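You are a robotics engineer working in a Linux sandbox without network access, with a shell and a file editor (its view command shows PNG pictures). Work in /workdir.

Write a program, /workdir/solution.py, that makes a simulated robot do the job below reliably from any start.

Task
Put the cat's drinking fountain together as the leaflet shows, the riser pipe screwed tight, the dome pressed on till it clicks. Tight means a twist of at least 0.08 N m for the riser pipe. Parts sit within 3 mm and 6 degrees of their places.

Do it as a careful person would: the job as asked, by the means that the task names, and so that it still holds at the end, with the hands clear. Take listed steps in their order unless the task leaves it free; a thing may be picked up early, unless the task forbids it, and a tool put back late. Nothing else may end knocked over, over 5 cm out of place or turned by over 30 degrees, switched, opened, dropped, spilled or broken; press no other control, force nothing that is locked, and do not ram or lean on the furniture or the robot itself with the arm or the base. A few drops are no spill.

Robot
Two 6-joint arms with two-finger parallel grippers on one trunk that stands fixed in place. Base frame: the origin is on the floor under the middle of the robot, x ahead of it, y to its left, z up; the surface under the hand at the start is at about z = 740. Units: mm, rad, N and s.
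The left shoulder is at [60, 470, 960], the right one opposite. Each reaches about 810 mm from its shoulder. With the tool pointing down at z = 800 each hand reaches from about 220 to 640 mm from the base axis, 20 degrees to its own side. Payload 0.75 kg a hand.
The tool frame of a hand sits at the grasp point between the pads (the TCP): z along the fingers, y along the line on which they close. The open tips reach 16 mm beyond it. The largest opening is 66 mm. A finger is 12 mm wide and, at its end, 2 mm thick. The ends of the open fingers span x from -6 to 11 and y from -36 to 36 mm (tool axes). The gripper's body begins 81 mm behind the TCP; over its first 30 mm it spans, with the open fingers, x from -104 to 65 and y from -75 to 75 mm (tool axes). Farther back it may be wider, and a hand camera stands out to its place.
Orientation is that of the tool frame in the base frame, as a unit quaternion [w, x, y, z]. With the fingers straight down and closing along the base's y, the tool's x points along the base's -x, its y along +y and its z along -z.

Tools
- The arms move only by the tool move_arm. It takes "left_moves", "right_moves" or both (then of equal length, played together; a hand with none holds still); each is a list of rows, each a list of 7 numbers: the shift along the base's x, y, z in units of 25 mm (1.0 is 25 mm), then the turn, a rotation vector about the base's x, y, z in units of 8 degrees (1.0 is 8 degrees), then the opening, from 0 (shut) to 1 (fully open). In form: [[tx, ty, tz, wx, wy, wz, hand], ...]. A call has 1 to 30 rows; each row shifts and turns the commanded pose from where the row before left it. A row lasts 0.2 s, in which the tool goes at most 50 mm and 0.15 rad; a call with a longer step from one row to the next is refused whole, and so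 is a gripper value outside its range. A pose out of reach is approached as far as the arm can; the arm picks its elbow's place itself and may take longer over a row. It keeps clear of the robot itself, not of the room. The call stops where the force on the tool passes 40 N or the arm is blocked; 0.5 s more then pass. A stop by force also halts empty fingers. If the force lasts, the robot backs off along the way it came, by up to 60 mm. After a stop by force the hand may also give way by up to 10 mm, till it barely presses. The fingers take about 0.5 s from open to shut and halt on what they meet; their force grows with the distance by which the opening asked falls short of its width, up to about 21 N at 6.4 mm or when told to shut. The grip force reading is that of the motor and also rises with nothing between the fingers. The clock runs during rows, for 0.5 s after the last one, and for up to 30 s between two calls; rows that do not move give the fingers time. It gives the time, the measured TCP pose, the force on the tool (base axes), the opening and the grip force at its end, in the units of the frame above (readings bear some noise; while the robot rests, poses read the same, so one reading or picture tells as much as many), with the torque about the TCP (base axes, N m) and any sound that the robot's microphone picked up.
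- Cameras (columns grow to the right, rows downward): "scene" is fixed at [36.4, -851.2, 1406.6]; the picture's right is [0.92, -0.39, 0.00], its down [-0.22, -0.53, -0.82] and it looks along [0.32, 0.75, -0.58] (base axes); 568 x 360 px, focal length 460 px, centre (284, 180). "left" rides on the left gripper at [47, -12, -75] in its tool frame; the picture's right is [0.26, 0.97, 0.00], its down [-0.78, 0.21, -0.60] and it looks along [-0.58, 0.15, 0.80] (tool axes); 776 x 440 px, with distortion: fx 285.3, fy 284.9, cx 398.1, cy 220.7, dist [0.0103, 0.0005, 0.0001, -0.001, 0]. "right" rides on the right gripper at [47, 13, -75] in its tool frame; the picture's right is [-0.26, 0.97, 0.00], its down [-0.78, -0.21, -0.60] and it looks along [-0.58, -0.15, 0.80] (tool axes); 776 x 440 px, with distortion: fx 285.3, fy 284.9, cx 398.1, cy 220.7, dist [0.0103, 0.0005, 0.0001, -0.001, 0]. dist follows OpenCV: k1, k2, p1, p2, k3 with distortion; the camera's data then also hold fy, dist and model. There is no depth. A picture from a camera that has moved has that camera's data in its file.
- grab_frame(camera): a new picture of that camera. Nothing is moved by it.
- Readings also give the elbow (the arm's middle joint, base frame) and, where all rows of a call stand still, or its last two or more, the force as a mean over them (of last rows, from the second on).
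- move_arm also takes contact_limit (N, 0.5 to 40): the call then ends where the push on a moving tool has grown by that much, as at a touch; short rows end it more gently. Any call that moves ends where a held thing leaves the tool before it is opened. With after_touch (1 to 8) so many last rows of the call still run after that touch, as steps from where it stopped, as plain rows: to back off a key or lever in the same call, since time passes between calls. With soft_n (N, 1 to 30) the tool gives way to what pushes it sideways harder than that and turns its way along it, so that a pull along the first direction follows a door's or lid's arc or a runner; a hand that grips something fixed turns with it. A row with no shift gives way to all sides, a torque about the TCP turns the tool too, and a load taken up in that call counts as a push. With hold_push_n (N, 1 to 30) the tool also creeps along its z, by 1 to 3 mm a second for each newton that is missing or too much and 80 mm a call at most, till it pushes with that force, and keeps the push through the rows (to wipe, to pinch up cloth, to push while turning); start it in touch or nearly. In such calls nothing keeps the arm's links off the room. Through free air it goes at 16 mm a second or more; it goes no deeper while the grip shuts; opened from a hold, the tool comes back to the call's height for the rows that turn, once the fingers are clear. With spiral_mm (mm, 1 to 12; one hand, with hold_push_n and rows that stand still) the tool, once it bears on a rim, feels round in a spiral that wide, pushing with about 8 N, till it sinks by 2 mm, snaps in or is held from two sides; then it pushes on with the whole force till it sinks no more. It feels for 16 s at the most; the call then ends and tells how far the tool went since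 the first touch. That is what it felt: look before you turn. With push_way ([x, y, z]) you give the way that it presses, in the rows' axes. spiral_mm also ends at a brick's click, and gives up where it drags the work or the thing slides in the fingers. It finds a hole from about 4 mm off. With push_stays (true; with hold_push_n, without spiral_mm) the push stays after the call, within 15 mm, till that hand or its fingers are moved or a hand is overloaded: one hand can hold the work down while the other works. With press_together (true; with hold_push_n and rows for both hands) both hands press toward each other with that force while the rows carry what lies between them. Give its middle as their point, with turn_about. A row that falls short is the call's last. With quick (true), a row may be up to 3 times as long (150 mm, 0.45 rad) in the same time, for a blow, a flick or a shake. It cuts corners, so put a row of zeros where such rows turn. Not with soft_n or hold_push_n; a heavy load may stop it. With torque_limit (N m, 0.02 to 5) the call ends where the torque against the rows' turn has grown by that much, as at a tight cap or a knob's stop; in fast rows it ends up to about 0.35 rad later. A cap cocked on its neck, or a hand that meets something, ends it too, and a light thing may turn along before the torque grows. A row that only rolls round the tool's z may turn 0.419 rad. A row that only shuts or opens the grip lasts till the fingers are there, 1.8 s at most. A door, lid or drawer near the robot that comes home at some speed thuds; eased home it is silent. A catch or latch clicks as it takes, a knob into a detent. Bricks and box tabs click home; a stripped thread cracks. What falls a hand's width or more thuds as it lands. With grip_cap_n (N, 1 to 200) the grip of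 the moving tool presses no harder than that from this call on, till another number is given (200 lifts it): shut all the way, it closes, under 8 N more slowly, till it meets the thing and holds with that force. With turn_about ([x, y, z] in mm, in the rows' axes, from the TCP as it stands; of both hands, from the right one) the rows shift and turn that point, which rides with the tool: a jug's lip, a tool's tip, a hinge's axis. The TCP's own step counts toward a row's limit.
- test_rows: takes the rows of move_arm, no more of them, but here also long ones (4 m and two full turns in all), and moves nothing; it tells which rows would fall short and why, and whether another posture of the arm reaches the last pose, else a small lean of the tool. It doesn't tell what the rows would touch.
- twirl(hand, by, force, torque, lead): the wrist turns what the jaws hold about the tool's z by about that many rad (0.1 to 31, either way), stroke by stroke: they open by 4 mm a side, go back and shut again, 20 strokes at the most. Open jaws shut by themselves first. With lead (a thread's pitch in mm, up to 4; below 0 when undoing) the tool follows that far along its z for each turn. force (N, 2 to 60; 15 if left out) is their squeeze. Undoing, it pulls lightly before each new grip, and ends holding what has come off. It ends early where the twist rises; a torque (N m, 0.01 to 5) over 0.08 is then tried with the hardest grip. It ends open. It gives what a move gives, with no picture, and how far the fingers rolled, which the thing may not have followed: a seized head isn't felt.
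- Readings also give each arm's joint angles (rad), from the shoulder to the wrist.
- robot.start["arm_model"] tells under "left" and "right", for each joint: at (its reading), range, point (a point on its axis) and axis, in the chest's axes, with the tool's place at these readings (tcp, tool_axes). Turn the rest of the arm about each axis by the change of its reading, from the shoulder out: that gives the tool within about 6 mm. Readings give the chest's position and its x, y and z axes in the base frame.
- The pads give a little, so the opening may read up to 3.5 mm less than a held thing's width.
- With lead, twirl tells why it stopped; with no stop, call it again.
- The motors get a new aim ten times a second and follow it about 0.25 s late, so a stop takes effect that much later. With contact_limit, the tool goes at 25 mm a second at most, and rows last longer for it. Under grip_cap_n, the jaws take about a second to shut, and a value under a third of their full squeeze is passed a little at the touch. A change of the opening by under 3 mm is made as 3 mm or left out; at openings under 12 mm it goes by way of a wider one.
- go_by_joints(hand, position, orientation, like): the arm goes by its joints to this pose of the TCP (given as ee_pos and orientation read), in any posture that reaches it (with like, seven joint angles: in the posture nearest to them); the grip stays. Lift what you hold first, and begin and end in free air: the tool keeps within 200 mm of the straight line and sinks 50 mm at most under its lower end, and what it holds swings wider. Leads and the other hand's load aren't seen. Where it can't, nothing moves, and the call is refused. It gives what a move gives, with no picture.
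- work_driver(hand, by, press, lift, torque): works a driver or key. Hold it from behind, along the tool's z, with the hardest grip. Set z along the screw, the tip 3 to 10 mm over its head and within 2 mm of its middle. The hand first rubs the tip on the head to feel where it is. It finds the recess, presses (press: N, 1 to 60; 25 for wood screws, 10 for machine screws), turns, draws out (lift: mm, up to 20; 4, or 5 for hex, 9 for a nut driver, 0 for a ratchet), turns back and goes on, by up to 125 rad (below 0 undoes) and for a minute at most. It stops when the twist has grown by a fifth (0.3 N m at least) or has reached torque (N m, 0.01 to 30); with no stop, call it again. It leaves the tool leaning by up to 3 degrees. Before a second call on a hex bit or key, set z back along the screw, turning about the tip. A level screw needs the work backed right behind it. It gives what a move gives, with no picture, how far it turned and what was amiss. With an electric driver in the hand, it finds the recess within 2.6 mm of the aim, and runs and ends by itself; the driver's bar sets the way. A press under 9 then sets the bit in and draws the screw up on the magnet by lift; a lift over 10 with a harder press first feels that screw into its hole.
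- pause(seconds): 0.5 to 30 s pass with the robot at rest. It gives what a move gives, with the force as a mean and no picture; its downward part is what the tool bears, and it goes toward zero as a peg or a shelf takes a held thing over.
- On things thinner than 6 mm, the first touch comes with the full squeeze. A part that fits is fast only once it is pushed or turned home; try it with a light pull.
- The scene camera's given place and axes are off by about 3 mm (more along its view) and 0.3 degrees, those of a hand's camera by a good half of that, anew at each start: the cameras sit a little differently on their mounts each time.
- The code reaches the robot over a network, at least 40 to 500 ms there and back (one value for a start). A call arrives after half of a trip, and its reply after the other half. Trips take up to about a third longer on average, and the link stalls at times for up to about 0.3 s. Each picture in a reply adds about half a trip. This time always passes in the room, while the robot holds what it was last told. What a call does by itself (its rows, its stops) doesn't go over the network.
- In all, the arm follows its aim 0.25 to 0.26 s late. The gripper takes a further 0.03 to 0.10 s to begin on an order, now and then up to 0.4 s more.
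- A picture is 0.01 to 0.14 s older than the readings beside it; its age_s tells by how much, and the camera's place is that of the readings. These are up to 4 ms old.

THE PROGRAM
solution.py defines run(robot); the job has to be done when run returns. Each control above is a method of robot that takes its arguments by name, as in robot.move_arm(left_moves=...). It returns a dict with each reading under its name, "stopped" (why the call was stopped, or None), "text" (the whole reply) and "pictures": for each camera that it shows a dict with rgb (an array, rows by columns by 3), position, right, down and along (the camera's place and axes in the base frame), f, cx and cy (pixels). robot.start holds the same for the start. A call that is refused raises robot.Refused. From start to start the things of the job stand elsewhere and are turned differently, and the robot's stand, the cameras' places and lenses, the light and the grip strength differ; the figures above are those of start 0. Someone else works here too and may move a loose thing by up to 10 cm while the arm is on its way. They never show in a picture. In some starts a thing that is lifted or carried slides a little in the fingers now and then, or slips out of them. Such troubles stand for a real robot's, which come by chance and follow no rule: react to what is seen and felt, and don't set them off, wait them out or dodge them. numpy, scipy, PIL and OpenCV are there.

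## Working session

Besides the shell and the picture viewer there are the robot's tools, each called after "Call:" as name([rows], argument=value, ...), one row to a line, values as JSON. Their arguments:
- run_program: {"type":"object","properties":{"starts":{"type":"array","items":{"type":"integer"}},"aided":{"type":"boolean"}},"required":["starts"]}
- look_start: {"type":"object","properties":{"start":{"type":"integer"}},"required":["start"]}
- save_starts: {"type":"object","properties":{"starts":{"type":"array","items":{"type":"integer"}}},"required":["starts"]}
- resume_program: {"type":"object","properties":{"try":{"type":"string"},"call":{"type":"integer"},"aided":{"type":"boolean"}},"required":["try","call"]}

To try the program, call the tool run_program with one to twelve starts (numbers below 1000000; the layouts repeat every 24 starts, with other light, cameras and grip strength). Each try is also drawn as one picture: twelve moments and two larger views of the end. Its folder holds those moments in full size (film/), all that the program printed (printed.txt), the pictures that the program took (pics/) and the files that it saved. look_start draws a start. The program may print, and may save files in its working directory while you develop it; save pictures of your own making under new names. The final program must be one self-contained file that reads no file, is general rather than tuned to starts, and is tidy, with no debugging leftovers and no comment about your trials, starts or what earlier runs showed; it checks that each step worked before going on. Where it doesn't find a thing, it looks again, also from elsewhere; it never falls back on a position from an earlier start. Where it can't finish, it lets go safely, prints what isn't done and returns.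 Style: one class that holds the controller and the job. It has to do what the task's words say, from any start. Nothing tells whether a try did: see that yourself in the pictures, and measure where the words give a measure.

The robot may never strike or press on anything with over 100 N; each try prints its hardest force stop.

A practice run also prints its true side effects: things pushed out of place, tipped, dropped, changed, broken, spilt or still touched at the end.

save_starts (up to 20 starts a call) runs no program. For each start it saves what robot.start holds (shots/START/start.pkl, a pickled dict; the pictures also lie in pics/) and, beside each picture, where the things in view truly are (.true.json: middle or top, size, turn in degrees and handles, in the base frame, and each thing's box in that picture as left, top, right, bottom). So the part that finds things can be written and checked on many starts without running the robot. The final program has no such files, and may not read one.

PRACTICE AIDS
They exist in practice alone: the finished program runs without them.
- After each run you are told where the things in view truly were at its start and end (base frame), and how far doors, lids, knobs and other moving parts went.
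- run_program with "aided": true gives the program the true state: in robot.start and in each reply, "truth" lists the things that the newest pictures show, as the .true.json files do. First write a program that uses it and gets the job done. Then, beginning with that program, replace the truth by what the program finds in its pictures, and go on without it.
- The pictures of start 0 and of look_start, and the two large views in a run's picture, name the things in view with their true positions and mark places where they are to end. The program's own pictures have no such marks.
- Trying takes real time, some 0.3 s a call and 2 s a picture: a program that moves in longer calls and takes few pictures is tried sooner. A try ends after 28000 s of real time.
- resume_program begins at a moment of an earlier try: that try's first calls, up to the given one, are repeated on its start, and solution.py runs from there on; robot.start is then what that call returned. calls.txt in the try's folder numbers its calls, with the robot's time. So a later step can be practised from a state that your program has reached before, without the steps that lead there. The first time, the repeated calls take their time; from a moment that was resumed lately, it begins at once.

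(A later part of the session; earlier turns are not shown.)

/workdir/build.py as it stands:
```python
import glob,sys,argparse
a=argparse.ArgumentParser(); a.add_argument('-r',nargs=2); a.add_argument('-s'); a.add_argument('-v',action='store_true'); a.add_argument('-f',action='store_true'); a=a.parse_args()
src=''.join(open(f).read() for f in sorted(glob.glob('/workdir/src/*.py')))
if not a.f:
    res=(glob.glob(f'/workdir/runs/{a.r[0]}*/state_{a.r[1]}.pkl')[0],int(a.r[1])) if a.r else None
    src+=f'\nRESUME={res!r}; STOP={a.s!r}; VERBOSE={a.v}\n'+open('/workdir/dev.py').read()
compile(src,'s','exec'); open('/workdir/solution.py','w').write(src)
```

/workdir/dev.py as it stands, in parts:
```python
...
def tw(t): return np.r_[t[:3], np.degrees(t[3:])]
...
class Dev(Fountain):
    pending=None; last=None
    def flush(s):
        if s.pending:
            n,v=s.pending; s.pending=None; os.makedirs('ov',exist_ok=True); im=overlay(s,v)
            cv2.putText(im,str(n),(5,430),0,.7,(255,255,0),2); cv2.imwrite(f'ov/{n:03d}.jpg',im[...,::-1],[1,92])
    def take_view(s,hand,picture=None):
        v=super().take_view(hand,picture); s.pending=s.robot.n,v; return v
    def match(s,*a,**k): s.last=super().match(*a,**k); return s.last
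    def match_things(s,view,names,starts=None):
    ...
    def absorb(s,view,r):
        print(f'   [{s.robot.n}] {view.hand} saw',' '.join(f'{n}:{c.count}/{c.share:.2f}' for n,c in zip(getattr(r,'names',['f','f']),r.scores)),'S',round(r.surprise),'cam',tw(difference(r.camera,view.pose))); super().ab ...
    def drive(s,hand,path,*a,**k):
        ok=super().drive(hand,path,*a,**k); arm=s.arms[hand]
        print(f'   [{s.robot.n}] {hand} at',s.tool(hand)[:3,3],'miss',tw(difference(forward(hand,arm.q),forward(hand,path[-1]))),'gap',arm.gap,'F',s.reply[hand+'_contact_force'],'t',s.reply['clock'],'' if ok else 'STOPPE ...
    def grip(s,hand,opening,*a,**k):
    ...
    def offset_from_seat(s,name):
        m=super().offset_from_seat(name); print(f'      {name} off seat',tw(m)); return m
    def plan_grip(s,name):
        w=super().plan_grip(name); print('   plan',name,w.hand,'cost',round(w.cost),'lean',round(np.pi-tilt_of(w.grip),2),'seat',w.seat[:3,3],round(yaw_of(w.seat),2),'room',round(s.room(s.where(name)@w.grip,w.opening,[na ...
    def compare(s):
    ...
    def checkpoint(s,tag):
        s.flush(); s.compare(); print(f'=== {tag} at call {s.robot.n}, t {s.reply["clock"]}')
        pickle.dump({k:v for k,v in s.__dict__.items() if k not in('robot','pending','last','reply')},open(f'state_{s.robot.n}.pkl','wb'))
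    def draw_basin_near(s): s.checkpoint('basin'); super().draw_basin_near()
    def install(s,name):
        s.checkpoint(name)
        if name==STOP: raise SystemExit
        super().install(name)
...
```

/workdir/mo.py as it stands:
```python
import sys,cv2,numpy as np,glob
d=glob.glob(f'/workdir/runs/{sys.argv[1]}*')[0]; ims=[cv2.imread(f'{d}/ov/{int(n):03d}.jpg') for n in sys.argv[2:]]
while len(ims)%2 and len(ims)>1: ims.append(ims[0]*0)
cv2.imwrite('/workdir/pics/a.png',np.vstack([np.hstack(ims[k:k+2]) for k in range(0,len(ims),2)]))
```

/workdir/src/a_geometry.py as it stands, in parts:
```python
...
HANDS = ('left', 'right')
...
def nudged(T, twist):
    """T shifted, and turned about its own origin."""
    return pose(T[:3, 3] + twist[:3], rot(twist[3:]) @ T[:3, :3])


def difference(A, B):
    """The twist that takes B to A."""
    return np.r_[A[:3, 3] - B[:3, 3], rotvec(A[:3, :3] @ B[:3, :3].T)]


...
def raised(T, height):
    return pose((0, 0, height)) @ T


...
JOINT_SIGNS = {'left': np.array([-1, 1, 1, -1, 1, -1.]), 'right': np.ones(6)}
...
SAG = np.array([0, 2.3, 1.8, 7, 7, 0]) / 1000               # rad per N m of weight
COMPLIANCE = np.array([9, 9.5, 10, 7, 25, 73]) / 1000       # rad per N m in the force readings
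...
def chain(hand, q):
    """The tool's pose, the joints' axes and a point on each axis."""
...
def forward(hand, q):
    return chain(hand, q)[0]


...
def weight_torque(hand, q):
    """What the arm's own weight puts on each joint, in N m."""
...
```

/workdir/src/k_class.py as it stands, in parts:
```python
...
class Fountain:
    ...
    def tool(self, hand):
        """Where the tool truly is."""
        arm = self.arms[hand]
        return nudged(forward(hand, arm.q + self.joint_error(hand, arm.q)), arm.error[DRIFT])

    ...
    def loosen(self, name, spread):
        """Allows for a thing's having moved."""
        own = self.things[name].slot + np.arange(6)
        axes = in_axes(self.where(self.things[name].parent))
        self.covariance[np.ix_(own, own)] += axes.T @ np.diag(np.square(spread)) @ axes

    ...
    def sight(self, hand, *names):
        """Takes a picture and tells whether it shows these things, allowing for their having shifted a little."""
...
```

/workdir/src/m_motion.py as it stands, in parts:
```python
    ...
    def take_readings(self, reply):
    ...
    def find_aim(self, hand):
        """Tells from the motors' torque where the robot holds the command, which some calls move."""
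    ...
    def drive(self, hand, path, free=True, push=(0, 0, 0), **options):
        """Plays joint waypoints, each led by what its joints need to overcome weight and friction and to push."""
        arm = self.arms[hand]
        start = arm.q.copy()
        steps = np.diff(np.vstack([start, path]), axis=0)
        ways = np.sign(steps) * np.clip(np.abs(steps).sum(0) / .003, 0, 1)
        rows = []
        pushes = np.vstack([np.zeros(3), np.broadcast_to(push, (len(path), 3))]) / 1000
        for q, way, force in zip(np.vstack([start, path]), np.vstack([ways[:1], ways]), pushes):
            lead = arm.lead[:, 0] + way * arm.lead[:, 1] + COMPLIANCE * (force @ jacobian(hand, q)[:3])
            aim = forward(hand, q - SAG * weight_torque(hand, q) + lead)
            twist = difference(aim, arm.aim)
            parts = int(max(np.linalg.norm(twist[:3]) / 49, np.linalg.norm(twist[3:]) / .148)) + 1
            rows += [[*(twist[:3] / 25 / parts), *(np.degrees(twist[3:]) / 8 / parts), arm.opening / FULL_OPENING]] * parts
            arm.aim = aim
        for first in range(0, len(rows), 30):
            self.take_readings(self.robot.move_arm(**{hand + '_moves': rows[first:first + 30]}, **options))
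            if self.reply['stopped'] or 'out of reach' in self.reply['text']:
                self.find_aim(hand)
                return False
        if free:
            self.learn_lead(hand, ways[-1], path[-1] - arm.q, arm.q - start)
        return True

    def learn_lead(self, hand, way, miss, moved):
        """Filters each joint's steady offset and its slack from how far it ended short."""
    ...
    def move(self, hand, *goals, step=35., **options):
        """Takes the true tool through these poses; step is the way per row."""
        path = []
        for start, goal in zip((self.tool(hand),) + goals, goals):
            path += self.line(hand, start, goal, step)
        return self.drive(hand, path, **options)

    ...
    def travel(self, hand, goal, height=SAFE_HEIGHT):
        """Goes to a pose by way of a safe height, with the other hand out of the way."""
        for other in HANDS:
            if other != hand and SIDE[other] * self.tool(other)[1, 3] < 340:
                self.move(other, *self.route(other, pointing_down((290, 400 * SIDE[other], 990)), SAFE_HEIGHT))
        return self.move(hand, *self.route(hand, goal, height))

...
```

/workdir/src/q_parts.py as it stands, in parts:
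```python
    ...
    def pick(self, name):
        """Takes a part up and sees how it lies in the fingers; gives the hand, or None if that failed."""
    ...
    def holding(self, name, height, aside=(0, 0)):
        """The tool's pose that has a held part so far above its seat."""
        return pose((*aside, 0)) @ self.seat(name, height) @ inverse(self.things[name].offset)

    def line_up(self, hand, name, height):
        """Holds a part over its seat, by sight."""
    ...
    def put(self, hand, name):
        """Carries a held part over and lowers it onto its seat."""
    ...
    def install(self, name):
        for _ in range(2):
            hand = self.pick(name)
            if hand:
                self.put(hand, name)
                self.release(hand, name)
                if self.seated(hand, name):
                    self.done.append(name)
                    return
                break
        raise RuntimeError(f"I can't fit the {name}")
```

```bash
cd /workdir; cat runs/016_start0/printed.txt | cut -c1-220 | head -150
```

```text
   [1] right at [ 290.3 -399.4  990.7] miss [ 0.3  0.6  0.7  0.1 -0.2  0.2] gap 66.1 F [4.2, 2.4, 2.2] t 2.4 
   [2] left at [300.3 270.7 997.9] miss [ 0.3  0.7 -2.1  0.1  0.1  0.3] gap 66.1 F [4.8, -4.7, 0.3] t 4.8 
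   [3] left saw f:92/0.99 f:101/0.91 S 6 cam [ 1.2  2.5  1.2 -0.1  0.   0.1]
   [3] left saw deck:299/0.96 S 2 cam [-3.1 -4.3  4.3 -2.7  1.9  1. ]
   [3] left saw tray 1:131/0.82 S 0 cam [-0.  -0.1  0.  -0.   0.   0. ]
   [3] left saw filter 1:93/1.00 S 1 cam [-0.6  0.1  1.2  0.1  0.2  0.1]
   [3] left saw filter 2:97/0.92 S 0 cam [ 0.  0. -0. -0. -0.  0.]
   [3] left saw foam 1:21/1.00 S 0 cam [ 0.1  0.1  0.1 -0.1  0.  -0. ]
   [3] left saw pump:39/0.90 S 0 cam [ 0.1  0.1 -0.1 -0.  -0.  -0. ]
   [4] left at [369.6 270.9 996.9] miss [-0.5  1.  -3.1  0.4  0.6 -0. ] gap 0.0 F [-4.5, 2.4, -1.4] t 9.7 
   [5] left saw filter 2:65/0.86 foam 1:23/1.00 S 1 cam [-0.3 -2.4 -0.3 -0.3  0.   1. ]
   [5] left saw foam 2:22/0.91 S 0 cam [ 0.  -0.1 -0.1 -0.  -0.  -0. ]
   [6] left at [489.9 270.5 989.5] miss [-0.   0.5 -0.4  0.1 -0.2  0.2] gap 0.0 F [-9.0, 3.5, -3.1] t 13.1 
   [7] left saw deck:90/0.96 filter 2:77/1.00 pump:45/0.71 S 2 cam [ 0.7 -0.3 -1.8 -0.1  0.   0.2]
   [8] left at [380.1  89.  982. ] miss [ 0.1 -1.1  2.   0.2  0.1  0.3] gap 66.1 F [-5.4, 6.9, -1.9] t 17.4 
   [9] left saw deck:76/0.93 filter 2:97/0.97 foam 1:24/1.00 foam 2:24/0.88 pump:46/0.91 S 4 cam [-0.1 -0.8  0.4 -0.  -0.3  0.2]
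   [9] left saw basin:177/0.81 S 1 cam [ 0.2  0.1  0.2 -0.1 -0.1  0. ]
   [10] left at [291.2 399.3 991.1] miss [ 1.1 -0.6  1.1 -0.2 -0.6 -0. ] gap 66.1 F [3.8, -2.8, 0.8] t 21.9 
   [11] right at [ 300.1 -270.7  998.8] miss [ 0.1 -0.7 -1.2 -0.3  0.2  0. ] gap 66.1 F [-3.7, -3.2, -2.1] t 23.8 
   [12] right saw f:102/0.98 f:93/0.99 S 1 cam [ 0.8  0.7 -0.6  0.1 -0.  -0. ]
   [12] right saw basin:142/0.88 S 3 cam [-4.6  2.1  7.6  2.  -0.6  1.4]
   [12] right saw dish:90/0.76 S 3 cam [ 2.9 -1.8 -4.4  0.7 -0.   0. ]
   [12] right saw tray 2:78/0.88 S 0 cam [-0. -0.  0.  0.  0. -0.]
   [12] right saw saucer:71/1.00 S 0 cam [ 0.5  0.2 -1.7  0.  -0.2  0.1]
   [12] right saw spacer:29/0.93 S 0 cam [ 0.1 -0.  -0.1  0.  -0.   0. ]
   [13] right at [ 370.  -268.5  999.5] miss [-0.   1.5 -0.5  0.1  0.1  0.1] gap 0.0 F [-4.5, -1.5, -1.0] t 27.1 
   [14] right saw saucer:53/1.00 foam 2:16/0.88 spacer:21/0.95 S 2 cam [ 1.4 -2.7 -2.3 -0.3 -0.3  0.7]
   [14] right saw pipe:40/0.85 S 0 cam [-0. -0.  0. -0.  0. -0.]
   [14] right saw dome:31/0.97 S 0 cam [-0.  0.  0. -0.  0.  0.]
   [15] right at [ 489.3 -269.   991.4] miss [-0.7  1.   1.3 -0.1 -0.1  0.3] gap 0.0 F [-7.9, -3.4, -1.9] t 29.6 
   [16] right saw dish:103/1.00 saucer:66/1.00 dome:25/1.00 S 2 cam [ 0.8  0.7 -1.9  0.1 -0.1  0. ]
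   [17] right at [380.  -90.1 980.2] miss [ 0.1 -0.1  0.   0.4 -0.1 -0.1] gap 66.1 F [-6.2, -9.5, -3.7] t 32.2 
   [18] right saw basin:178/0.83 deck:186/0.92 dish:91/0.87 saucer:68/1.00 filter 1:60/1.00 S 10 cam [-1.4  1.1  0.8  0.1  0.   0.2]
      truth basin [585.0, -87.0, 771.0] [740.0, 802.0] 80.0 0 err [ 4.4  2.6 -0. ] 0.8
      truth pump [485.0, 124.0, 764.0] [744.0, 785.0] -82.0 0 err [ 3.1  1.8 -0. ] 0.4
=== basin at call 18, t 32.2
   [19] right at [519.4 -70.2 851.4] miss [ 2.2  0.6  1.8  0.1  0.  -0.2] gap 66.1 F [-11.2, -8.3, 0.2] t 36.9 
   [20] right saw basin:315/0.75 pump:48/0.83 S 2 cam [-0.   0.2  0.8 -0.  -0.1  0.1]
   [21] right at [517.9 -71.2 821.3] miss [-0.1 -0.6  2.7  0.1  0.  -0.1] gap 36.0 F [-0.9, -1.1, 2.3] t 38.9 
   [22] right saw basin:284/0.66 S 0 cam [-0.  -0.   0.1 -0.   0.   0. ]
   [23] right at [517.9 -71.1 804.4] miss [-0.1 -0.5 -0.1 -0.1  0.1 -0.1] gap 36.0 F [-2.4, -1.2, 2.1] t 41.0 
   [24] right grip 0 gap 3.8 20.8
   [25] right at [276.1 -36.1 798. ] miss [ 13.5 -11.9  -6.   -1.2  -0.   -1.8] gap 4.1 F [12.1, 3.6, -0.8] t 48.1 
   [26] right at [259.7 -24.8 800.4] miss [-2.6 -0.6 -4.  -0.3  0.3 -0.3] gap 4.3 F [2.9, -4.0, -3.4] t 49.2 
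   [27] right grip 30 gap 30.2 0.2
   [28] right at [258.4 -23.3 842.7] miss [ 1.7 -0.9 -2.5 -3.   1.1 -2.5] gap 30.2 F [0.4, 0.2, -4.2] t 52.6 
   [29] right at [329.9 -36.9 900.6] miss [-1.4  1.6  0.9 -2.1  1.3 -1.9] gap 66.1 F [0.6, 1.9, 2.1] t 56.4 
   [30] right saw basin:328/0.93 deck:145/0.91 saucer:28/1.00 filter 2:60/1.00 foam 1:24/1.00 foam 2:28/1.00 pump:46/0.87 S 11 cam [-0.3 -0.3  0.9 -0.   0.2  0. ]
   [32] right at [398.2 -54.4 851.5] miss [-0.8  1.   2.5  2.8 -1.1 -2.2] gap 66.1 F [0.5, 0.7, 2.1] t 65.2 
   [33] right saw basin:293/0.75 saucer:21/1.00 S 5 cam [-0.1  0.3  0.6  0.4  0.1 -0.1]
   [34] right at [395.5 -55.3 817.5] miss [-2.8  0.1 -0.7  2.2 -0.6 -1.8] gap 36.0 F [-5.4, -7.1, 1.2] t 67.2 
   [35] right saw basin:244/0.65 S 1 cam [-0.  -0.1  0.4  0.1  0.  -0. ]
   [36] right at [395.  -56.  804.1] miss [-3.2 -0.7 -0.1  2.1 -0.7 -1.2] gap 36.0 F [-4.9, -6.3, 2.7] t 69.2 
   [37] right at [395.5 -56.7 802.5] miss [-2.7 -1.4 -1.6  1.7 -0.7 -0.7] gap 36.0 F [-5.8, -7.2, 1.4] t 70.7 
   [38] right at [396.  -56.4 802.1] miss [-2.1 -1.1 -2.   1.5 -0.8 -0.5] gap 36.0 F [-4.9, -7.6, 0.5] t 72.1 
   [39] right grip 0 gap 3.8 21.0
   [40] right at [378.3 -62.8 801.4] miss [ 12.6 -13.   -0.6   1.2  -1.3  -2.2] gap 4.1 F [12.8, 2.8, -1.8] t 74.6 
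   [41] right at [371.5 -54.4 801. ] miss [ 5.9 -4.7 -1.1  1.6 -1.1 -0.7] gap 4.1 F [1.3, -9.7, 0.9] t 75.7 
   [42] right grip 30 gap 29.9 0.1
   [43] right at [367.7 -52.3 845.2] miss [-1.7 -0.6 -1.2  1.5 -0.8 -0.2] gap 29.9 F [0.9, -1.1, -3.9] t 79.5 
   [45] right at [300.1 -32.  896.6] miss [-2.5  0.2 -2.8 -3.7  1.1 -0.6] gap 65.8 F [1.1, 0.9, 2.0] t 87.2 
   [46] right saw basin:333/0.94 deck:98/0.89 saucer:27/1.00 filter 2:26/1.00 foam 1:24/1.00 foam 2:27/1.00 pump:45/0.98 S 5 cam [-0.1 -0.2  0.7 -0.   0.1  0. ]
      truth basin [295.0, -33.0, 771.0] [740.0, 802.0] 78.0 0 err [ 3.7  2.4 -0. ] 0.3
      truth pump [485.0, 124.0, 764.0] [744.0, 785.0] -82.0 0 err [2.8 3.1 0.2] 0.3
=== pump at call 46, t 87.2
   plan pump left cost 25 lean 0.0 seat [0. 0. 6.] 3.14 room 18.2 25.4
   [47] right at [ 288.8 -401.8  990.4] miss [-1.4 -1.9  1.1 -0.9  3.1 -0.7] gap 65.8 F [4.8, 1.7, 1.1] t 91.9 
   [48] left at [489.4 124.5 824. ] miss [ 1.   1.2  2.9 -0.2 -0.4  0.4] gap 66.1 F [2.0, -1.6, 2.2] t 96.5 
   [49] left saw deck:241/0.94 foam 2:33/1.00 S 6 cam [-0.6 -0.5 -0.9 -0.  -0.2 -0.1]
   [50] left at [486.7 123.8 945.8] miss [-0.5 -0.5 -0.5  0.1  0.4 -0.3] gap 66.1 F [-9.4, 8.7, -2.3] t 99.2 
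   [51] left saw deck:239/1.00 foam 2:28/0.96 S 2 cam [-0.1 -0.1 -0.4  0.  -0.   0. ]
   [52] left at [ 300.5  268.9 1001.4] miss [ 0.2 -1.1  1.1 -0.1  0.1 -0. ] gap 66.1 F [4.4, -3.5, 2.2] t 102.9 
   [53] left saw basin:27/0.59 deck:298/0.96 filter 1:85/1.00 filter 2:97/0.92 foam 1:21/1.00 S 3 cam [ 0.7 -0.2  0.3  0.1  0.   0. ]
   [53] left saw pump:40/0.90 S 0 cam [-0. -0. -0.  0. -0. -0.]
   plan pump left cost 69 lean 0.0 seat [0. 0. 6.] 3.14 room -0.7 25.4
   [54] left at [479.1 219.8 822.7] miss [ 0.3 -0.2  1.8  0.1 -0.2 -0.1] gap 66.1 F [2.1, -0.8, 1.5] t 107.5 
   [55] left saw deck:281/0.94 foam 1:46/1.00 foam 2:16/0.94 pump:101/0.81 S 6 cam [-0.2  0.6 -0.2 -0.1 -0.1 -0. ]
   [56] left at [479.7 219.  790.9] miss [-0.5 -1.3  1.  -0.2  0.1 -0. ] gap 51.9 F [0.4, 0.2, 1.9] t 109.6 
   [57] left saw deck:203/0.86 foam 1:44/1.00 pump:130/0.82 S 2 cam [-0.2  0.  -0.1 -0.1 -0.   0. ]
   [58] left at [480.6 219.5 777.3] miss [ 0.2 -0.7  1.3 -0.3  0.   0.1] gap 51.9 F [0.0, 1.0, 2.2] t 111.6 
   [59] left at [480.9 219.8 776.9] miss [ 0.6 -0.5  1.  -0.2 -0.1  0.2] gap 51.9 F [-0.7, 0.4, 1.6] t 113.0 
   [60] left grip 0 gap 35.4 21.3
   [61] left at [480.  220.3 798.1] miss [-1.1  0.4 -3.8  0.3  0.4 -0. ] gap 35.4 F [-0.4, 1.0, -4.9] t 115.9 
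   [62] left at [478.7 220.7 823.7] miss [-1.3  0.5 -4.4  0.3  0.5 -0. ] gap 35.4 F [-1.1, 0.7, -4.6] t 117.7 
   [63] left saw deck:247/0.90 filter 1:20/1.00 foam 1:47/0.87 pump:108/0.97 S 49 cam [ 0.2  0.6 -0.7 -0.  -0.  -0.1]
   [64] left at [296.5 -35.7 811.1] miss [-1.8  0.1  1.4  0.  -0.1 -0.1] gap 35.4 F [-0.2, 0.0, 0.5] t 123.1 
   [65] left saw basin:177/0.88 pump:108/0.65 S 18 cam [-1.5  0.3  1.6  0.   0.   0.1]
   [66] left at [298.5 -37.3 793.2] miss [-0.3 -1.  -0.4 -0.  -0.2 -0.1] gap 35.4 F [-5.1, 11.3, 0.5] t 125.3 
   [67] left saw basin:174/0.71 pump:108/0.64 S 4 cam [-0.1  0.3  0.1  0.   0.   0. ]
      pump off seat [ 0.1 -1.4 14.9 -0.3 -0.3 -0.1]
   [68] left at [298.4 -38.4 794.9] miss [-0.4 -2.1  1.2 -0.5 -0.2 -0.2] gap 35.4 F [-1.2, -0.6, 0.6] t 126.9 
   [69] left saw basin:169/0.76 pump:108/0.58 S 2 cam [-0.2 -0.   0.1  0.   0.   0. ]
      pump off seat [ 0.  -2.7 16.3 -0.6 -0.3 -0.1]
   [70] left at [297.4 -36.4 794. ] miss [-1.3 -0.   0.4  0.3  0.2 -0. ] gap 35.4 F [-5.3, 12.3, -0.2] t 128.5 
   [71] left saw basin:179/0.73 pump:108/0.59 S 3 cam [-0.2  0.1  0.1  0.  -0.  -0. ]
      pump off seat [-1.6  0.2 15.6  0.3  0.2  0. ]
   [72] left at [297.8 -37.2 792.4] miss [-1.  -0.8 -1.2 -0.1 -0.  -0. ] gap 35.4 F [4.3, -8.0, -3.1] t 130.2 
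   [73] left saw basin:174/0.74 pump:108/0.61 S 2 cam [-0.1 -0.1  0.2  0.  -0.  -0. ]
      pump off seat [-1.  -0.8 14.  -0.  -0.  -0. ]
   [74] left at [297.5 -36.5 790.1] miss [-1.1 -0.1  7.6 -0.1 -0.  -0. ] gap 35.4 F [-5.7, 10.3, 10.0] t 132.4 
      pump off seat [-1.2 -0.2 11.6 -0.1 -0.  -0.1]
   [75] left saw basin:150/0.66 pump:109/0.65 S 22 cam [-0.1  0.   0.2  0.  -0.   0. ]
   [76] left at [300.1 -37.3 789.6] miss [ 1.5  0.2  7.9 -0.1 -0.   0.6] gap 35.4 F [-5.3, 13.4, 8.2] t 136.3 
      pump off seat [ 1.4  0.1 11.9 -0.1  0.   0.6]
   [77] left saw basin:144/0.72 pump:112/0.62 S 8 cam [-0.2 -0.1  0.2  0.  -0.   0. ]
   [78] left at [298.9 -40.9 789.5] miss [ 0.1 -2.9  8.4 -1.  -0.2  0. ] gap 35.4 F [-3.5, 7.0, 6.6] t 140.1 
      pump off seat [ 0.4 -3.5 12.3 -1.  -0.3  0.1]
   [79] left saw basin:153/0.80 pump:109/0.59 S 12 cam [ 0.1 -0.  -0.1  0.  -0.  -0. ]
   [80] left at [298.1 -39.4 789.4] miss [-0.6 -2.4  7.2 -1.  -0.2  0.1] gap 35.4 F [-2.6, 6.3, 7.1] t 143.9 
      pump off seat [-0.4 -3.  11.2 -1.  -0.2  0.2]
   [81] left saw basin:158/0.78 pump:108/0.62 S 3 cam [-0.   0.1 -0.   0.  -0.   0. ]
   [82] left at [298.1 -36.4 790.8] miss [-0.4  0.1 -0.7 -0.1  0.  -0.1] gap 35.4 F [-4.2, 9.5, -0.4] t 145.5 
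   [83] left saw basin:173/0.76 pump:108/0.62 S 3 cam [-0.2  0.   0.2  0.  -0.  -0. ]
      pump off seat [-0.7 -0.  12.6 -0.3  0.  -0.1]
   [84] left at [298.7 -37.8 789.4] miss [ 0.1 -1.5  6.6 -0.6 -0.1 -0.1] gap 35.4 F [-3.2, 9.4, 6.1] t 147.5 
      pump off seat [ 0.3 -1.9 10.6 -0.6 -0.2 -0.1]
   [85] left saw basin:168/0.76 pump:108/0.62 S 2 cam [-0.1  0.1  0.   0.  -0.   0. ]
   [86] left at [298.1 -39.3 789.5] miss [-0.6 -3.   6.7 -1.1 -0.2 -0.1] gap 35.4 F [-3.4, 6.0, 6.2] t 151.3 
      pump off seat [-0.3 -3.6 10.7 -1.1 -0.3 -0.1]
   [87] left saw basin:160/0.73 pump:108/0.62 S 1 cam [-0.1  0.   0.   0.  -0.  -0. ]
   [88] left at [298.  -38.9 789.6] miss [-0.7 -2.5  6.7 -0.8 -0.2  0.2] gap 35.4 F [-4.3, 9.0, 5.6] t 155.1 
      pump off seat [-0.5 -3.  10.7 -0.8 -0.2  0.3]
   [89] left saw basin:165/0.72 pump:108/0.62 S 1 cam [-0.1  0.   0.1  0.  -0.  -0. ]
   [90] left at [297.9 -38.1 789.2] miss [-0.7 -1.7  6.4 -0.8 -0.2 -0.1] gap 35.4 F [-3.5, 10.8, 4.8] t 158.9 
      pump off seat [-0.6 -2.2 10.4 -0.8 -0.2 -0. ]
   [91] left saw basin:166/0.78 pump:108/0.63 S 1 cam [-0.1  0.   0.   0.  -0.  -0. ]
   [92] left grip 43 gap 43.2 0.0
   [93] left at [297.  -36.5 828.8] miss [-0.2  0.5 -0.9  0.2 -0.   0.2] gap 43.2 F [0.1, 0.2, -3.7] t 162.3 
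   [94] left at [296.4 -35.4 853.2] miss [-0.7  1.2 -0.5  0.   0.  -0.1] gap 66.1 F [-0.8, 0.0, -4.2] t 163.7 
   [95] left saw basin:238/0.81 pump:88/0.64 S 7 cam [-0.  0. -0.  0. -0.  0.]
      pump off seat [-0.8 -3.7  9.  -2.3  0.1  1.3]
Traceback (most recent call last):
  File "solution.py", line 1299, in run
    try: f.work()
         ~~~~~~^^
  File "solution.py", line 1224, in work
    self.install(name)
    ~~~~~~~~~~~~^^^^^^
  File "solution.py", line 1292, in install
    super().install(name)
    ~~~~~~~~~~~~~~~^^^^^^
  File "solution.py", line 1216, in install
    raise RuntimeError(f"I can't fit the {name}")
RuntimeError: I can't fit the pump
      truth basin [295.0, -33.0, 771.0] [740.0, 802.0] 78.0 0 err [ 4.5  0.5 -0.1] 0.1
      truth pump [295.0, -34.0, 771.0] [746.0, 797.0] -102.0 15 err [ 3.7 -2.2  8.9] 1.4
=== end at call 95, t 163.7
[ 27.9  -2.5  -0.7 -60.5  -2.2 -23.6   0.    0.2  -0.7  -0.5   0.4   0.    0.    2.5  -1.4   2.   -0.2  -1.3  -0.6   0.8   0.8   1.5  -1.5   0.4] [-1.2 -9.3  3.2  1.5  1.3  2.4  3.9 12.4  8.   2.4  1.9  4. ]
[ -3.5 -10.8  10.1  17.3 -39.  -54.    0.    0.5   2.    2.2  -4.9   0.   -1.1   0.5   0.4  -0.6  -0.7   0.   -0.   -0.    0.    0.    0.    0. ] [  3.5   7.2  -6.4 -15.5   4.5 -20.    3.3  12.9  11.7   1.1   4.1   5.7]
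```

```bash
cd /workdir; python mo.py 016 55 63 65 73 85 95
```

```text
(no output)
```

View /workdir/pics/a.png

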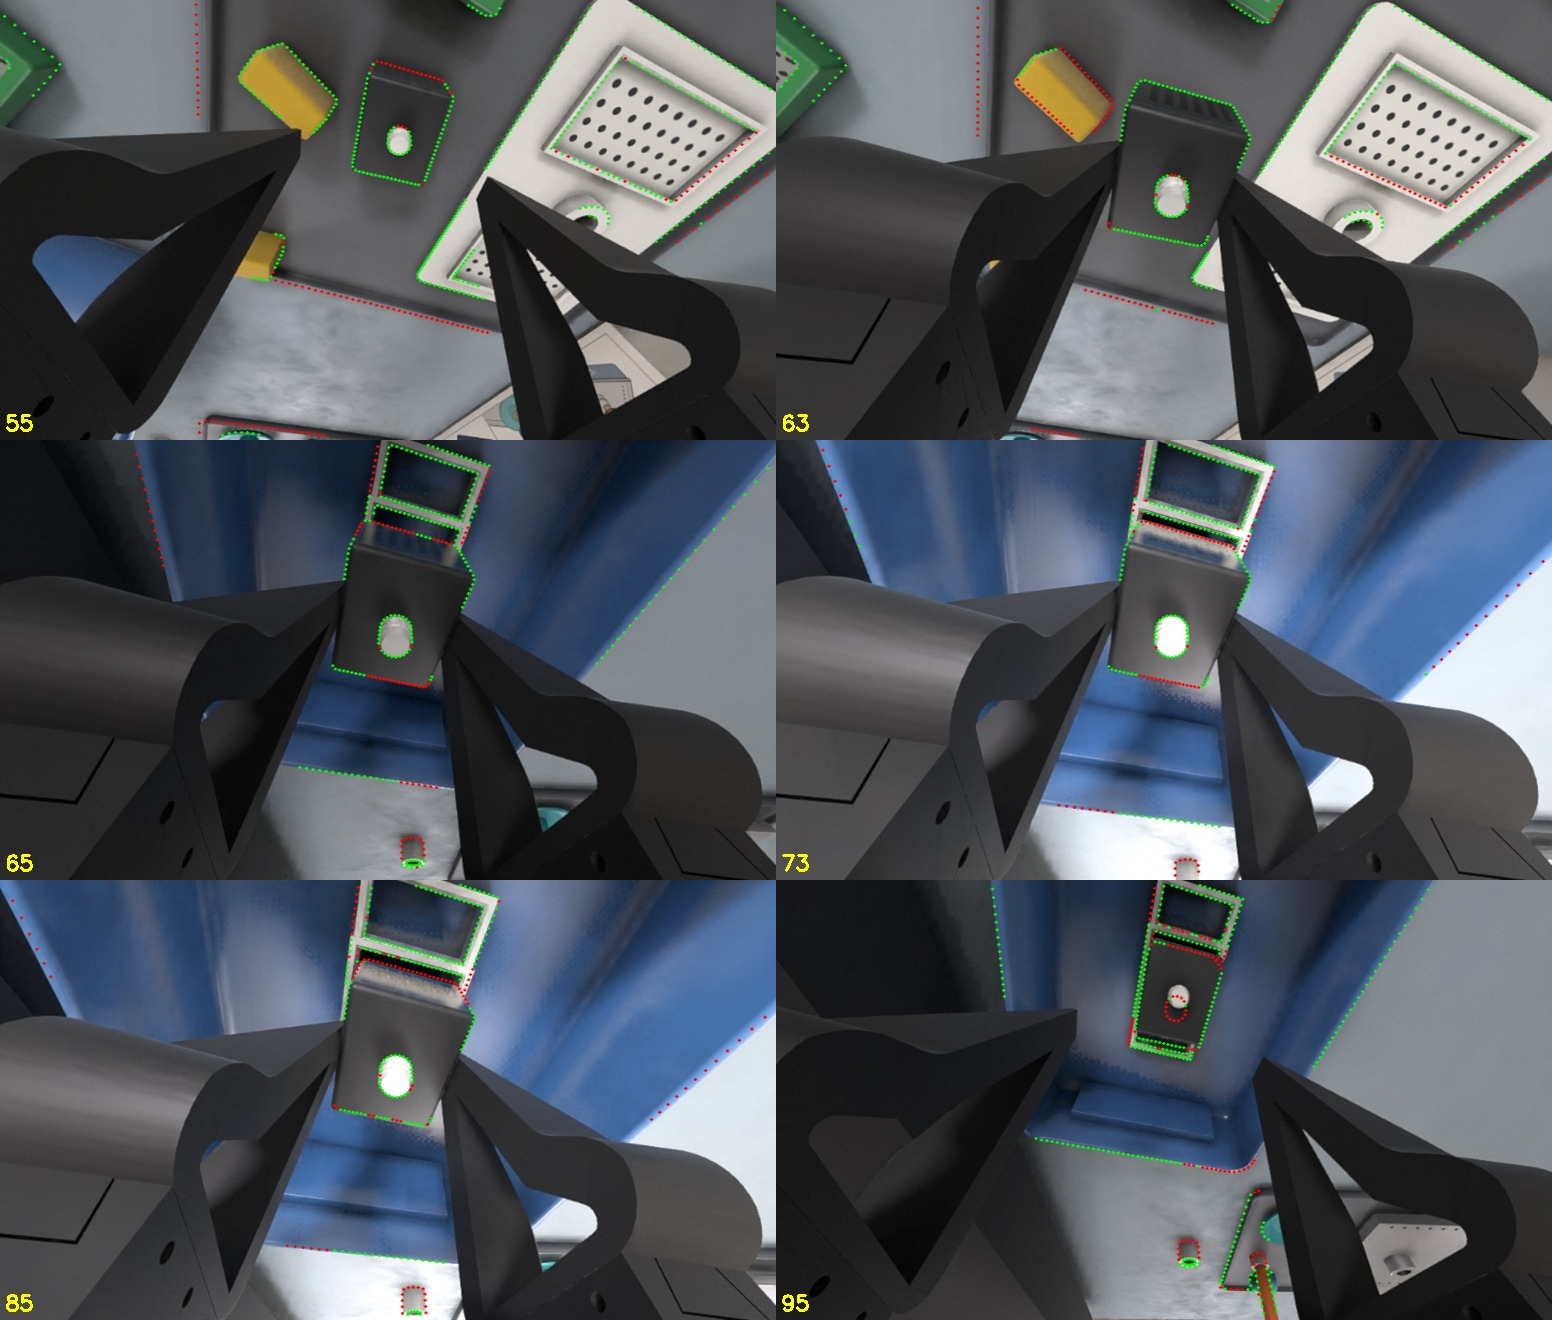

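```bash
cd /workdir; cat > t8.py <<'E'
from off import *
st,log=pickle.load(open(glob.glob(f'runs/{sys.argv[1]}*/log.pkl')[0],'rb'))
for n,name,k,r in log:
    if int(sys.argv[2])<=n<=int(sys.argv[3]) and name!='grab_frame':
        h='right' if 'right_moves' in k else 'left'
        print(n,name,{a:b for a,b in k.items() if 'moves' not in a},len(k.get(h+'_moves',[])),r['clock'],r['stopped'])
        if h+'_moves' in k: print(np.array(k[h+'_moves'])*[25,25,25,8,8,8,66])
        print(r['text'][:1500] if len(sys.argv)>4 else (r[h+'_joint angles'],r[h+'_contact_force'],r[h+'_wrist_torque']))
E
python t8.py 016 24 28
```

```text
24 move_arm {'grip_cap_n': 200} 1 41.9 None
[[0. 0. 0. 0. 0. 0. 0.]]
([0.672, 1.019, 0.0, 0.782, 0.126, 1.234, -0.73], [-2.6, -1.6, 3.5], [0.02, -0.14, -0.06])
25 move_arm {} 28 48.1 None
[[  1.1   4.   13.5   0.9  -0.9  -0.5   0. ]
 [-23.7   8.   -7.7  -1.1   1.9   1.5   0. ]
 [ -6.9   0.8  -0.2  -0.    0.   -0.    0. ]
 [ -6.3   0.   -0.3  -0.2  -0.2   0.1   0. ]
 [ -9.9   1.8  -0.1   0.   -0.1   0.    0. ]
 [ -9.8   1.4  -0.3  -0.   -0.    0.    0. ]
 [ -9.8   1.4  -0.2  -0.   -0.    0.    0. ]
 [ -9.8   1.5  -0.2  -0.   -0.    0.    0. ]
 [ -9.8   1.5  -0.2  -0.   -0.    0.    0. ]
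 [ -9.8   1.5  -0.2  -0.   -0.    0.    0. ]
 [ -9.7   1.5  -0.2   0.   -0.    0.    0. ]
 [ -9.7   1.5  -0.1   0.   -0.    0.    0. ]
 [ -9.7   1.5  -0.1   0.   -0.    0.    0. ]
 [ -9.7   1.5  -0.1   0.   -0.    0.    0. ]
 [ -9.7   1.5  -0.1   0.   -0.    0.    0. ]
 [ -9.7   1.5  -0.1   0.   -0.   -0.    0. ]
 [ -9.7   1.6  -0.1   0.   -0.1  -0.    0. ]
 [ -9.6   1.6  -0.    0.   -0.1  -0.    0. ]
 [ -9.6   1.6  -0.    0.   -0.1  -0.    0. ]
 [ -9.6   1.6  -0.    0.   -0.1  -0.    0. ]
 [ -9.6   1.6   0.    0.   -0.1  -0.    0. ]
 [ -9.6   1.6   0.    0.   -0.1  -0.    0. ]
 [ -9.6   1.7   0.    0.   -0.1  -0.    0. ]
 [ -9.6   1.7   0.1   0.   -0.1  -0.    0. ]
 [ -9.6   1.7   0.1   0.   -0.1  -0.    0. ]
 [ -9.6   1.7   0.1   0.   -0.1  -0.    0. ]
 [ -9.6   1.7   0.1   0.1  -0.1  -0.    0. ]
 [ -9.6   1.8   0.1   0.1  -0.1  -0.    0. ]]
([1.091, 0.585, 0.0, 1.649, 0.051, 0.775, -0.284], [12.1, 3.6, -0.8], [-0.05, 0.02, -0.06])
26 move_arm {} 3 49.2 None
[[ 29.5  -7.8   1.4   0.4  -1.   -2.6   0. ]
 [-21.   17.3   7.2   1.7  -0.1   2.6   0. ]
 [ -7.2   5.8   3.5   0.6   0.    0.9   0. ]]
([1.126, 0.583, 0.0, 1.644, 0.068, 0.77, -0.286], [2.9, -4.0, -3.4], [-0.18, 0.09, -0.24])
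27 move_arm {'grip_cap_n': 200} 1 50.6 None
[[ 0.  0.  0.  0.  0.  0. 30.]]
([1.133, 0.583, 0.0, 1.644, 0.07, 0.766, -0.29], [0.4, 1.9, -0.4], [-0.09, 0.0, -0.06])
28 move_arm {} 7 52.6 None
[[ 11.1 -11.8  -8.3  -1.5   0.5  -2.2  30. ]
 [ -0.1  -0.4  11.3  -0.   -0.   -0.   30. ]
 [ -0.1  -0.4  11.3  -0.   -0.   -0.   30. ]
 [ -0.1  -0.4  11.3  -0.   -0.   -0.   30. ]
 [ -0.   -0.2   5.7  -0.   -0.   -0.   30. ]
 [ -0.   -0.1   3.4  -0.   -0.   -0.   30. ]
 [ -0.   -0.1   2.3  -0.   -0.   -0.   30. ]]
([1.133, 0.531, 0.0, 1.562, 0.045, 0.953, -0.222], [0.4, 0.2, -4.2], [0.07, 0.02, 0.0])
```

```bash
cd /workdir; cat > t9.py <<'E'
from off import *
st,log=pickle.load(open(glob.glob(f'runs/{sys.argv[1]}*/log.pkl')[0],'rb'))
def faim(hand,reply):
    q = np.array(reply[hand + '_joint angles'])[[0, 1, 3, 4, 5, 6]] * JOINT_SIGNS[hand]
    _, axes, points = chain(hand, q)
    torque = (np.cross(axes, points[3] - points) @ reply[hand + '_contact_force'] / 1000 + axes @ reply[hand + '_wrist_torque'])
    return q,forward(hand, q - SAG * weight_torque(hand, q) - COMPLIANCE * torque)
aim={h:faim(h,st)[1] for h in HANDS}
for n,name,k,r in log:
    for h in HANDS:
        if h+'_moves' in k:
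            for row in k[h+'_moves']: aim[h]=nudged(aim[h],np.r_[np.array(row[:3])*25,np.radians(row[3:6])*8])
            q,A=faim(h,r); d=difference(A,aim[h]); e=difference(aim[h],forward(h,q))
            if int(sys.argv[2])<=n<=int(sys.argv[3]): print(n,h,len(k[h+'_moves']),'force-book',np.r_[d[:3],np.degrees(d[3:])],'book-meas',np.r_[e[:3],np.degrees(e[3:])],r[h+'_finger_gap'],r['stopped'] or '')
E
python t9.py 016 17 95
```

```text
17 right 9 force-book [-0.6  0.6  2.   0.4 -0.5  0.3] book-meas [-0.4  3.1 10.1  0.9 -0.7 -0.2] 66.1 
19 right 15 force-book [-0.4  1.9 -0.3 -0.2  0.1 -0. ] book-meas [ 5.1  0.2 12.2  1.3 -1.4 -0. ] 66.1 
21 right 6 force-book [-0.1 -0.2  1.2 -0.2  0.   0. ] book-meas [ 1.2  2.8  6.3  0.8 -0.7  0.3] 36.0 
23 right 6 force-book [ 0.9 -0.8  0.5 -0.1  0.1 -0.1] book-meas [ 2.5  2.   8.2  0.8 -0.9  0.2] 36.0 
24 right 1 force-book [-1.2 -3.5 -7.2 -0.8  0.8 -0.1] book-meas [ 1.1  2.7  8.2  0.8 -0.7  0.2] 3.8 
25 right 28 force-book [11.2 -9.  -7.9 -1.2 -0.4 -0.6] book-meas [-26.6  18.3  18.1   2.3  -0.2   2.9] 4.1 
26 right 3 force-book [ 6.8 -5.8 -4.8 -0.9 -0.2 -0.2] book-meas [-9.6 22.4 27.7  4.1 -1.6  2.3] 4.3 
27 right 1 force-book [  9.6 -15.3 -15.5  -2.3   0.7  -1.6] book-meas [-6.6 20.2 27.5  3.8 -1.5  1.8] 30.2 
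28 right 7 force-book [ 1.5  1.   1.2 -2.5  1.  -2. ] book-meas [ 2.1  7.9 21.7  5.3 -2.2  2. ] 30.2 
29 right 16 force-book [-0.6  1.   2.4 -2.3  1.2 -2.1] book-meas [ 2.1 -0.7  4.9  3.1 -1.6  2.2] 66.1 
31 right 30 force-book [-0.1  1.5  4.9  2.9 -1.  -2.3] book-meas [ 1.1  0.3  4.1 -2.1  0.4  2.1] 66.1 
32 right 3 force-book [ 0.1  0.3  2.5  2.7 -0.9 -2.5] book-meas [ 1.4  0.7  4.1 -2.1  0.4  2.3] 66.1 
34 right 6 force-book [ 0.8 -0.8  0.9  2.8 -0.5 -2.7] book-meas [ 2.2  6.1  8.8 -1.7 -0.4  3.1] 36.0 
36 right 6 force-book [-1.2 -2.  -2.3  2.7 -0.2 -2.6] book-meas [ 3.4  5.7  7.8 -2.  -0.3  3. ] 36.0 
37 right 5 force-book [ 0.4 -0.8  1.2  2.9 -0.5 -2.7] book-meas [ 3.3  5.3  8.3 -1.9 -0.3  2.7] 36.0 
38 right 4 force-book [-0.5  2.   4.7  3.2 -0.8 -2.3] book-meas [ 3.   5.1  7.8 -1.8 -0.2  2.7] 36.0 
39 right 1 force-book [ 0.5  0.9  4.1  2.7 -0.7 -2.5] book-meas [ 2.1  4.9  7.9 -1.6 -0.2  2.4] 3.8 
40 right 5 force-book [15.6 -6.6  4.5  3.  -1.8 -3.3] book-meas [-28.4  21.7  11.8  -1.5   0.8   5.2] 4.1 
41 right 3 force-book [ 13.4 -10.3   2.3   2.1  -1.2  -3.4] book-meas [-22.2  25.    8.5  -0.9   0.3   4.9] 4.1 
42 right 1 force-book [ 22.4 -17.3   4.4   2.3  -1.3  -4.4] book-meas [-19.8  21.9   8.5  -1.    0.3   4.4] 29.9 
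43 right 7 force-book [-2.1  2.2  1.9  2.9 -0.6 -1.6] book-meas [ 5.1  6.7 22.7 -0.4 -1.2  1.8] 29.9 
44 right 30 force-book [-1.4  0.4  0.4 -2.7  1.2 -2.6] book-meas [ 1.4  2.6  8.1  3.8 -1.6  3.2] 65.8 
45 right 3 force-book [-1.4  2.3  4.4 -2.   1.1 -2.3] book-meas [ 0.7 -0.3  2.8  2.9 -1.5  2.8] 65.8 
47 right 17 force-book [-0.8  1.2  0.7 -0.1  2.6 -1.8] book-meas [-0.2 -1.5  2.6  0.3 -3.2  2.1] 65.8 
48 left 20 force-book [ 0.8  1.9  0.3 -0.1 -0.3  0.6] book-meas [ 0.9 -3.4  7.  -0.6 -0.4 -0.3] 66.1 
50 left 9 force-book [-0.7 -0.8 -4.3  0.4  0.2 -0.1] book-meas [ 1.6 -2.  14.5 -1.3 -1.3 -0.3] 66.1 
52 left 13 force-book [-0.8 -0.6 -4.7  0.6  0.5 -0.1] book-meas [-1.   2.2  8.8 -0.8 -0.9  0.5] 66.1 
54 left 18 force-book [ 0.3 -1.   1.   0.1 -0.4  0.1] book-meas [ 1.6 -1.4  6.6 -0.7 -0.5 -0.2] 66.1 
56 left 6 force-book [-0.1 -3.3  0.2 -0.1 -0.2 -0.5] book-meas [ 2.5  0.9  6.3 -0.4 -0.6  0.5] 51.9 
58 left 6 force-book [ 0.4 -2.3 -0.1 -0.2 -0.1 -0.2] book-meas [ 1.7 -1.2  6.2 -0.3 -0.7  0.1] 51.9 
59 left 4 force-book [ 2.   1.1 -0.8 -0.2 -0.   0.4] book-meas [ 1.7 -3.3  8.4 -0.4 -0.9 -0.4] 51.9 
60 left 1 force-book [-1.8  2.  -6.2  0.3  0.6  0.2] book-meas [ 1.5 -3.6  8.4 -0.4 -0.9 -0.4] 35.4 
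61 left 7 force-book [ 0.7 -1.   0.8 -0.1 -0.2 -0. ] book-meas [ 9.1 -7.  24.7 -1.7 -2.6 -0.2] 35.4 
62 left 6 force-book [ 1.4  0.6 -0.6 -0.  -0.1  0.3] book-meas [ 8.  -6.6 25.4 -1.7 -2.7 -0.3] 35.4 
64 left 23 force-book [-0.5 -2.   4.2 -0.4 -0.5  0. ] book-meas [ 2.8 -2.4  9.1 -1.  -0.2 -0.2] 35.4 
66 left 7 force-book [-1.1 -1.1  0.  -0.1 -0.2  0.4] book-meas [ 4.9 -5.4 14.2 -1.7 -0.6  0. ] 35.4 
68 left 4 force-book [ 1.6  1.3 -2.2 -0.1 -0.2  0.1] book-meas [ 3.9 -5.1 15.8 -1.4 -0.4  0.1] 35.4 
70 left 4 force-book [-0.4 -1.6  2.8 -0.2 -0.2  0.2] book-meas [ 3.8 -6.2 13.8 -1.8 -0.7  0. ] 35.4 
72 left 4 force-book [-2.4 -3.9  3.1 -0.6 -0.4 -0.4] book-meas [ 3.7 -5.1 22.7 -1.9 -0.7 -0.2] 35.4 
74 left 7 force-book [ -2.9  11.5 -22.8   2.8   1.    0.4] book-meas [ 2.7 -3.1  2.8 -0.9 -0.2 -0.1] 35.4 
76 left 15 force-book [ -3.4  12.4 -20.8   3.    1.3   0.3] book-meas [-0.8 -8.   6.2 -1.4 -0.6 -0.7] 35.4 
78 left 15 force-book [ -1.8   9.  -15.9   1.6   0.9   0.2] book-meas [ 0.8 -4.8  6.7 -0.6 -0.5 -0.1] 35.4 
80 left 15 force-book [ -2.3  10.3 -17.8   1.8   1.    0.7] book-meas [ 0.5 -5.7  6.9 -0.6 -0.5 -0.3] 35.4 
82 left 4 force-book [ 0.3 -0.2 -0.8 -0.2 -0.   0.3] book-meas [ 3.1 -8.  18.4 -1.8 -0.9 -0.4] 35.4 
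84 left 6 force-book [ -5.1   5.1 -13.    1.3   0.6  -0.4] book-meas [ 3.1 -6.4  8.5 -1.2 -0.6  0.1] 35.4 
86 left 15 force-book [ -0.2   8.5 -15.    1.2   0.7   0.4] book-meas [ 1.2 -4.8  7.7 -0.4 -0.5  0.1] 35.4 
88 left 15 force-book [  0.1   7.1 -12.9   1.1   0.5   0.7] book-meas [ 0.8 -5.6  8.4 -0.7 -0.4 -0.4] 35.4 
90 left 15 force-book [ -3.2   4.6 -10.    0.8   0.5   0.2] book-meas [ 1.  -6.   8.3 -0.7 -0.5 -0.1] 35.4 
92 left 1 force-book [ 3.   2.8 -2.1  0.1  0.2  0.5] book-meas [ 1.6 -7.6 12.8 -1.5 -0.8 -0.1] 43.2 
93 left 7 force-book [ 1.1  0.1 -1.7 -0.  -0.2  0.2] book-meas [ 2.3 -8.9 30.3 -3.  -1.1 -0.2] 43.2 
94 left 4 force-book [ 3.1  1.7  0.5 -0.3 -0.3  0.3] book-meas [ 2.2 -8.6 29.8 -2.9 -1.1 -0.1] 66.1 
```

```bash
cd /workdir; python - <<'E'
import re
p='src/m_motion.py'; s=open(p).read()
s=s.replace("""        if free:
            self.learn_lead(hand, ways[-1], path[-1] - arm.q, arm.q - start)
""","""        if free and np.abs(path[-1] - arm.q).max() > .022:
            self.find_aim(hand)
        elif free:
            self.learn_lead(hand, ways[-1], path[-1] - arm.q, arm.q - start)
""")
open(p,'w').write(s)
p='src/q_parts.py'; s=open(p).read()
s=s.replace("""            hand = self.pick(name)
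            if hand:
                self.put""","""            hand = self.things[name].parent if self.things[name].parent in HANDS else self.pick(name)
            if hand:
                self.put""")
open(p,'w').write(s)
p='dev.py'; s=open(p).read()
s=s.replace("""    def install(s,name):""","""    def put(s,hand,name):
        s.checkpoint('put '+name)
        if STOP=='put '+name: raise SystemExit
        if EXP: return experiment(s,hand,name)
        return super().put(hand,name)
    def install(s,name):""")
s=s.replace("ok=super().drive(hand,path,*a,**k); arm=s.arms[hand]\n        print","ok=super().drive(hand,path,*a,**k); arm=s.arms[hand]\n        if not s.quiet: print")
s=s.replace("pending=None; last=None","pending=None; last=None; quiet=False")
s=s.replace("m=super().offset_from_seat(name); print(f'      {name} off seat',tw(m)); return m","m=super().offset_from_seat(name)\n        if not s.quiet: print(f'      {name} off seat',tw(m))\n        return m")
s=s.replace("        print(f'   [{s.robot.n}] {view.hand} saw'","        if not s.quiet: print(f'   [{s.robot.n}] {view.hand} saw'").replace("tw(difference(r.camera,view.pose))); super().absorb(view,r)","tw(difference(r.camera,view.pose)))\n        super().absorb(view,r)")
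s=s.replace("not in('robot','pending','last','reply')","not in('robot','pending','last','reply','quiet')")
open(p,'w').write(s)
p='build.py'; s=open(p).read()
s=s.replace("a.add_argument('-s');","a.add_argument('-s'); a.add_argument('-e');")
s=s.replace("VERBOSE={a.v}\\n'+open('/workdir/dev.py').read()","VERBOSE={a.v}; EXP={a.e!r}\\n'+open('/workdir/dev.py').read()+(open(a.e).read() if a.e else '')")
open(p,'w').write(s)
E
cat > e1.py <<'E'
def experiment(s,hand,name):
    gate=10
    s.travel(hand, s.holding(name, gate + 20)); s.loosen(name, [.5, .5, .5, .01, .01, .01]); s.sight(hand,name)
    s.line_up(hand,name,gate+5); s.quiet=True
    for off in ((0,0),(2,0),(0,2),(-2,0),(0,-2)):
        s.move(hand,s.holding(name,gate+8),step=6); s.sight(hand,name)
        s.move(hand,s.holding(name,gate+2,off),step=3)
        a=tw(s.offset_from_seat(name)); t=s.reply['clock']
        s.take_readings(s.robot.move_arm(**{hand+'_moves':[[0]*7]*3},hold_push_n=6,spiral_mm=5,push_way=[0,0,-1]))
        print('TRIAL',off,a,'->',tw(s.offset_from_seat(name)),round(s.reply['clock']-t,1),s.reply[hand+'_contact_force'])
        s.find_aim(hand); s.move(hand,raised(s.tool(hand),22),step=6,free=False); s.find_aim(hand)
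    raise SystemExit
E
python build.py -r 016 46 -e e1.py; ls runs/016_start0/*.pkl
```

```text
runs/016_start0/log.pkl
runs/016_start0/state_18.pkl
runs/016_start0/state_46.pkl
runs/016_start0/state_95.pkl
```

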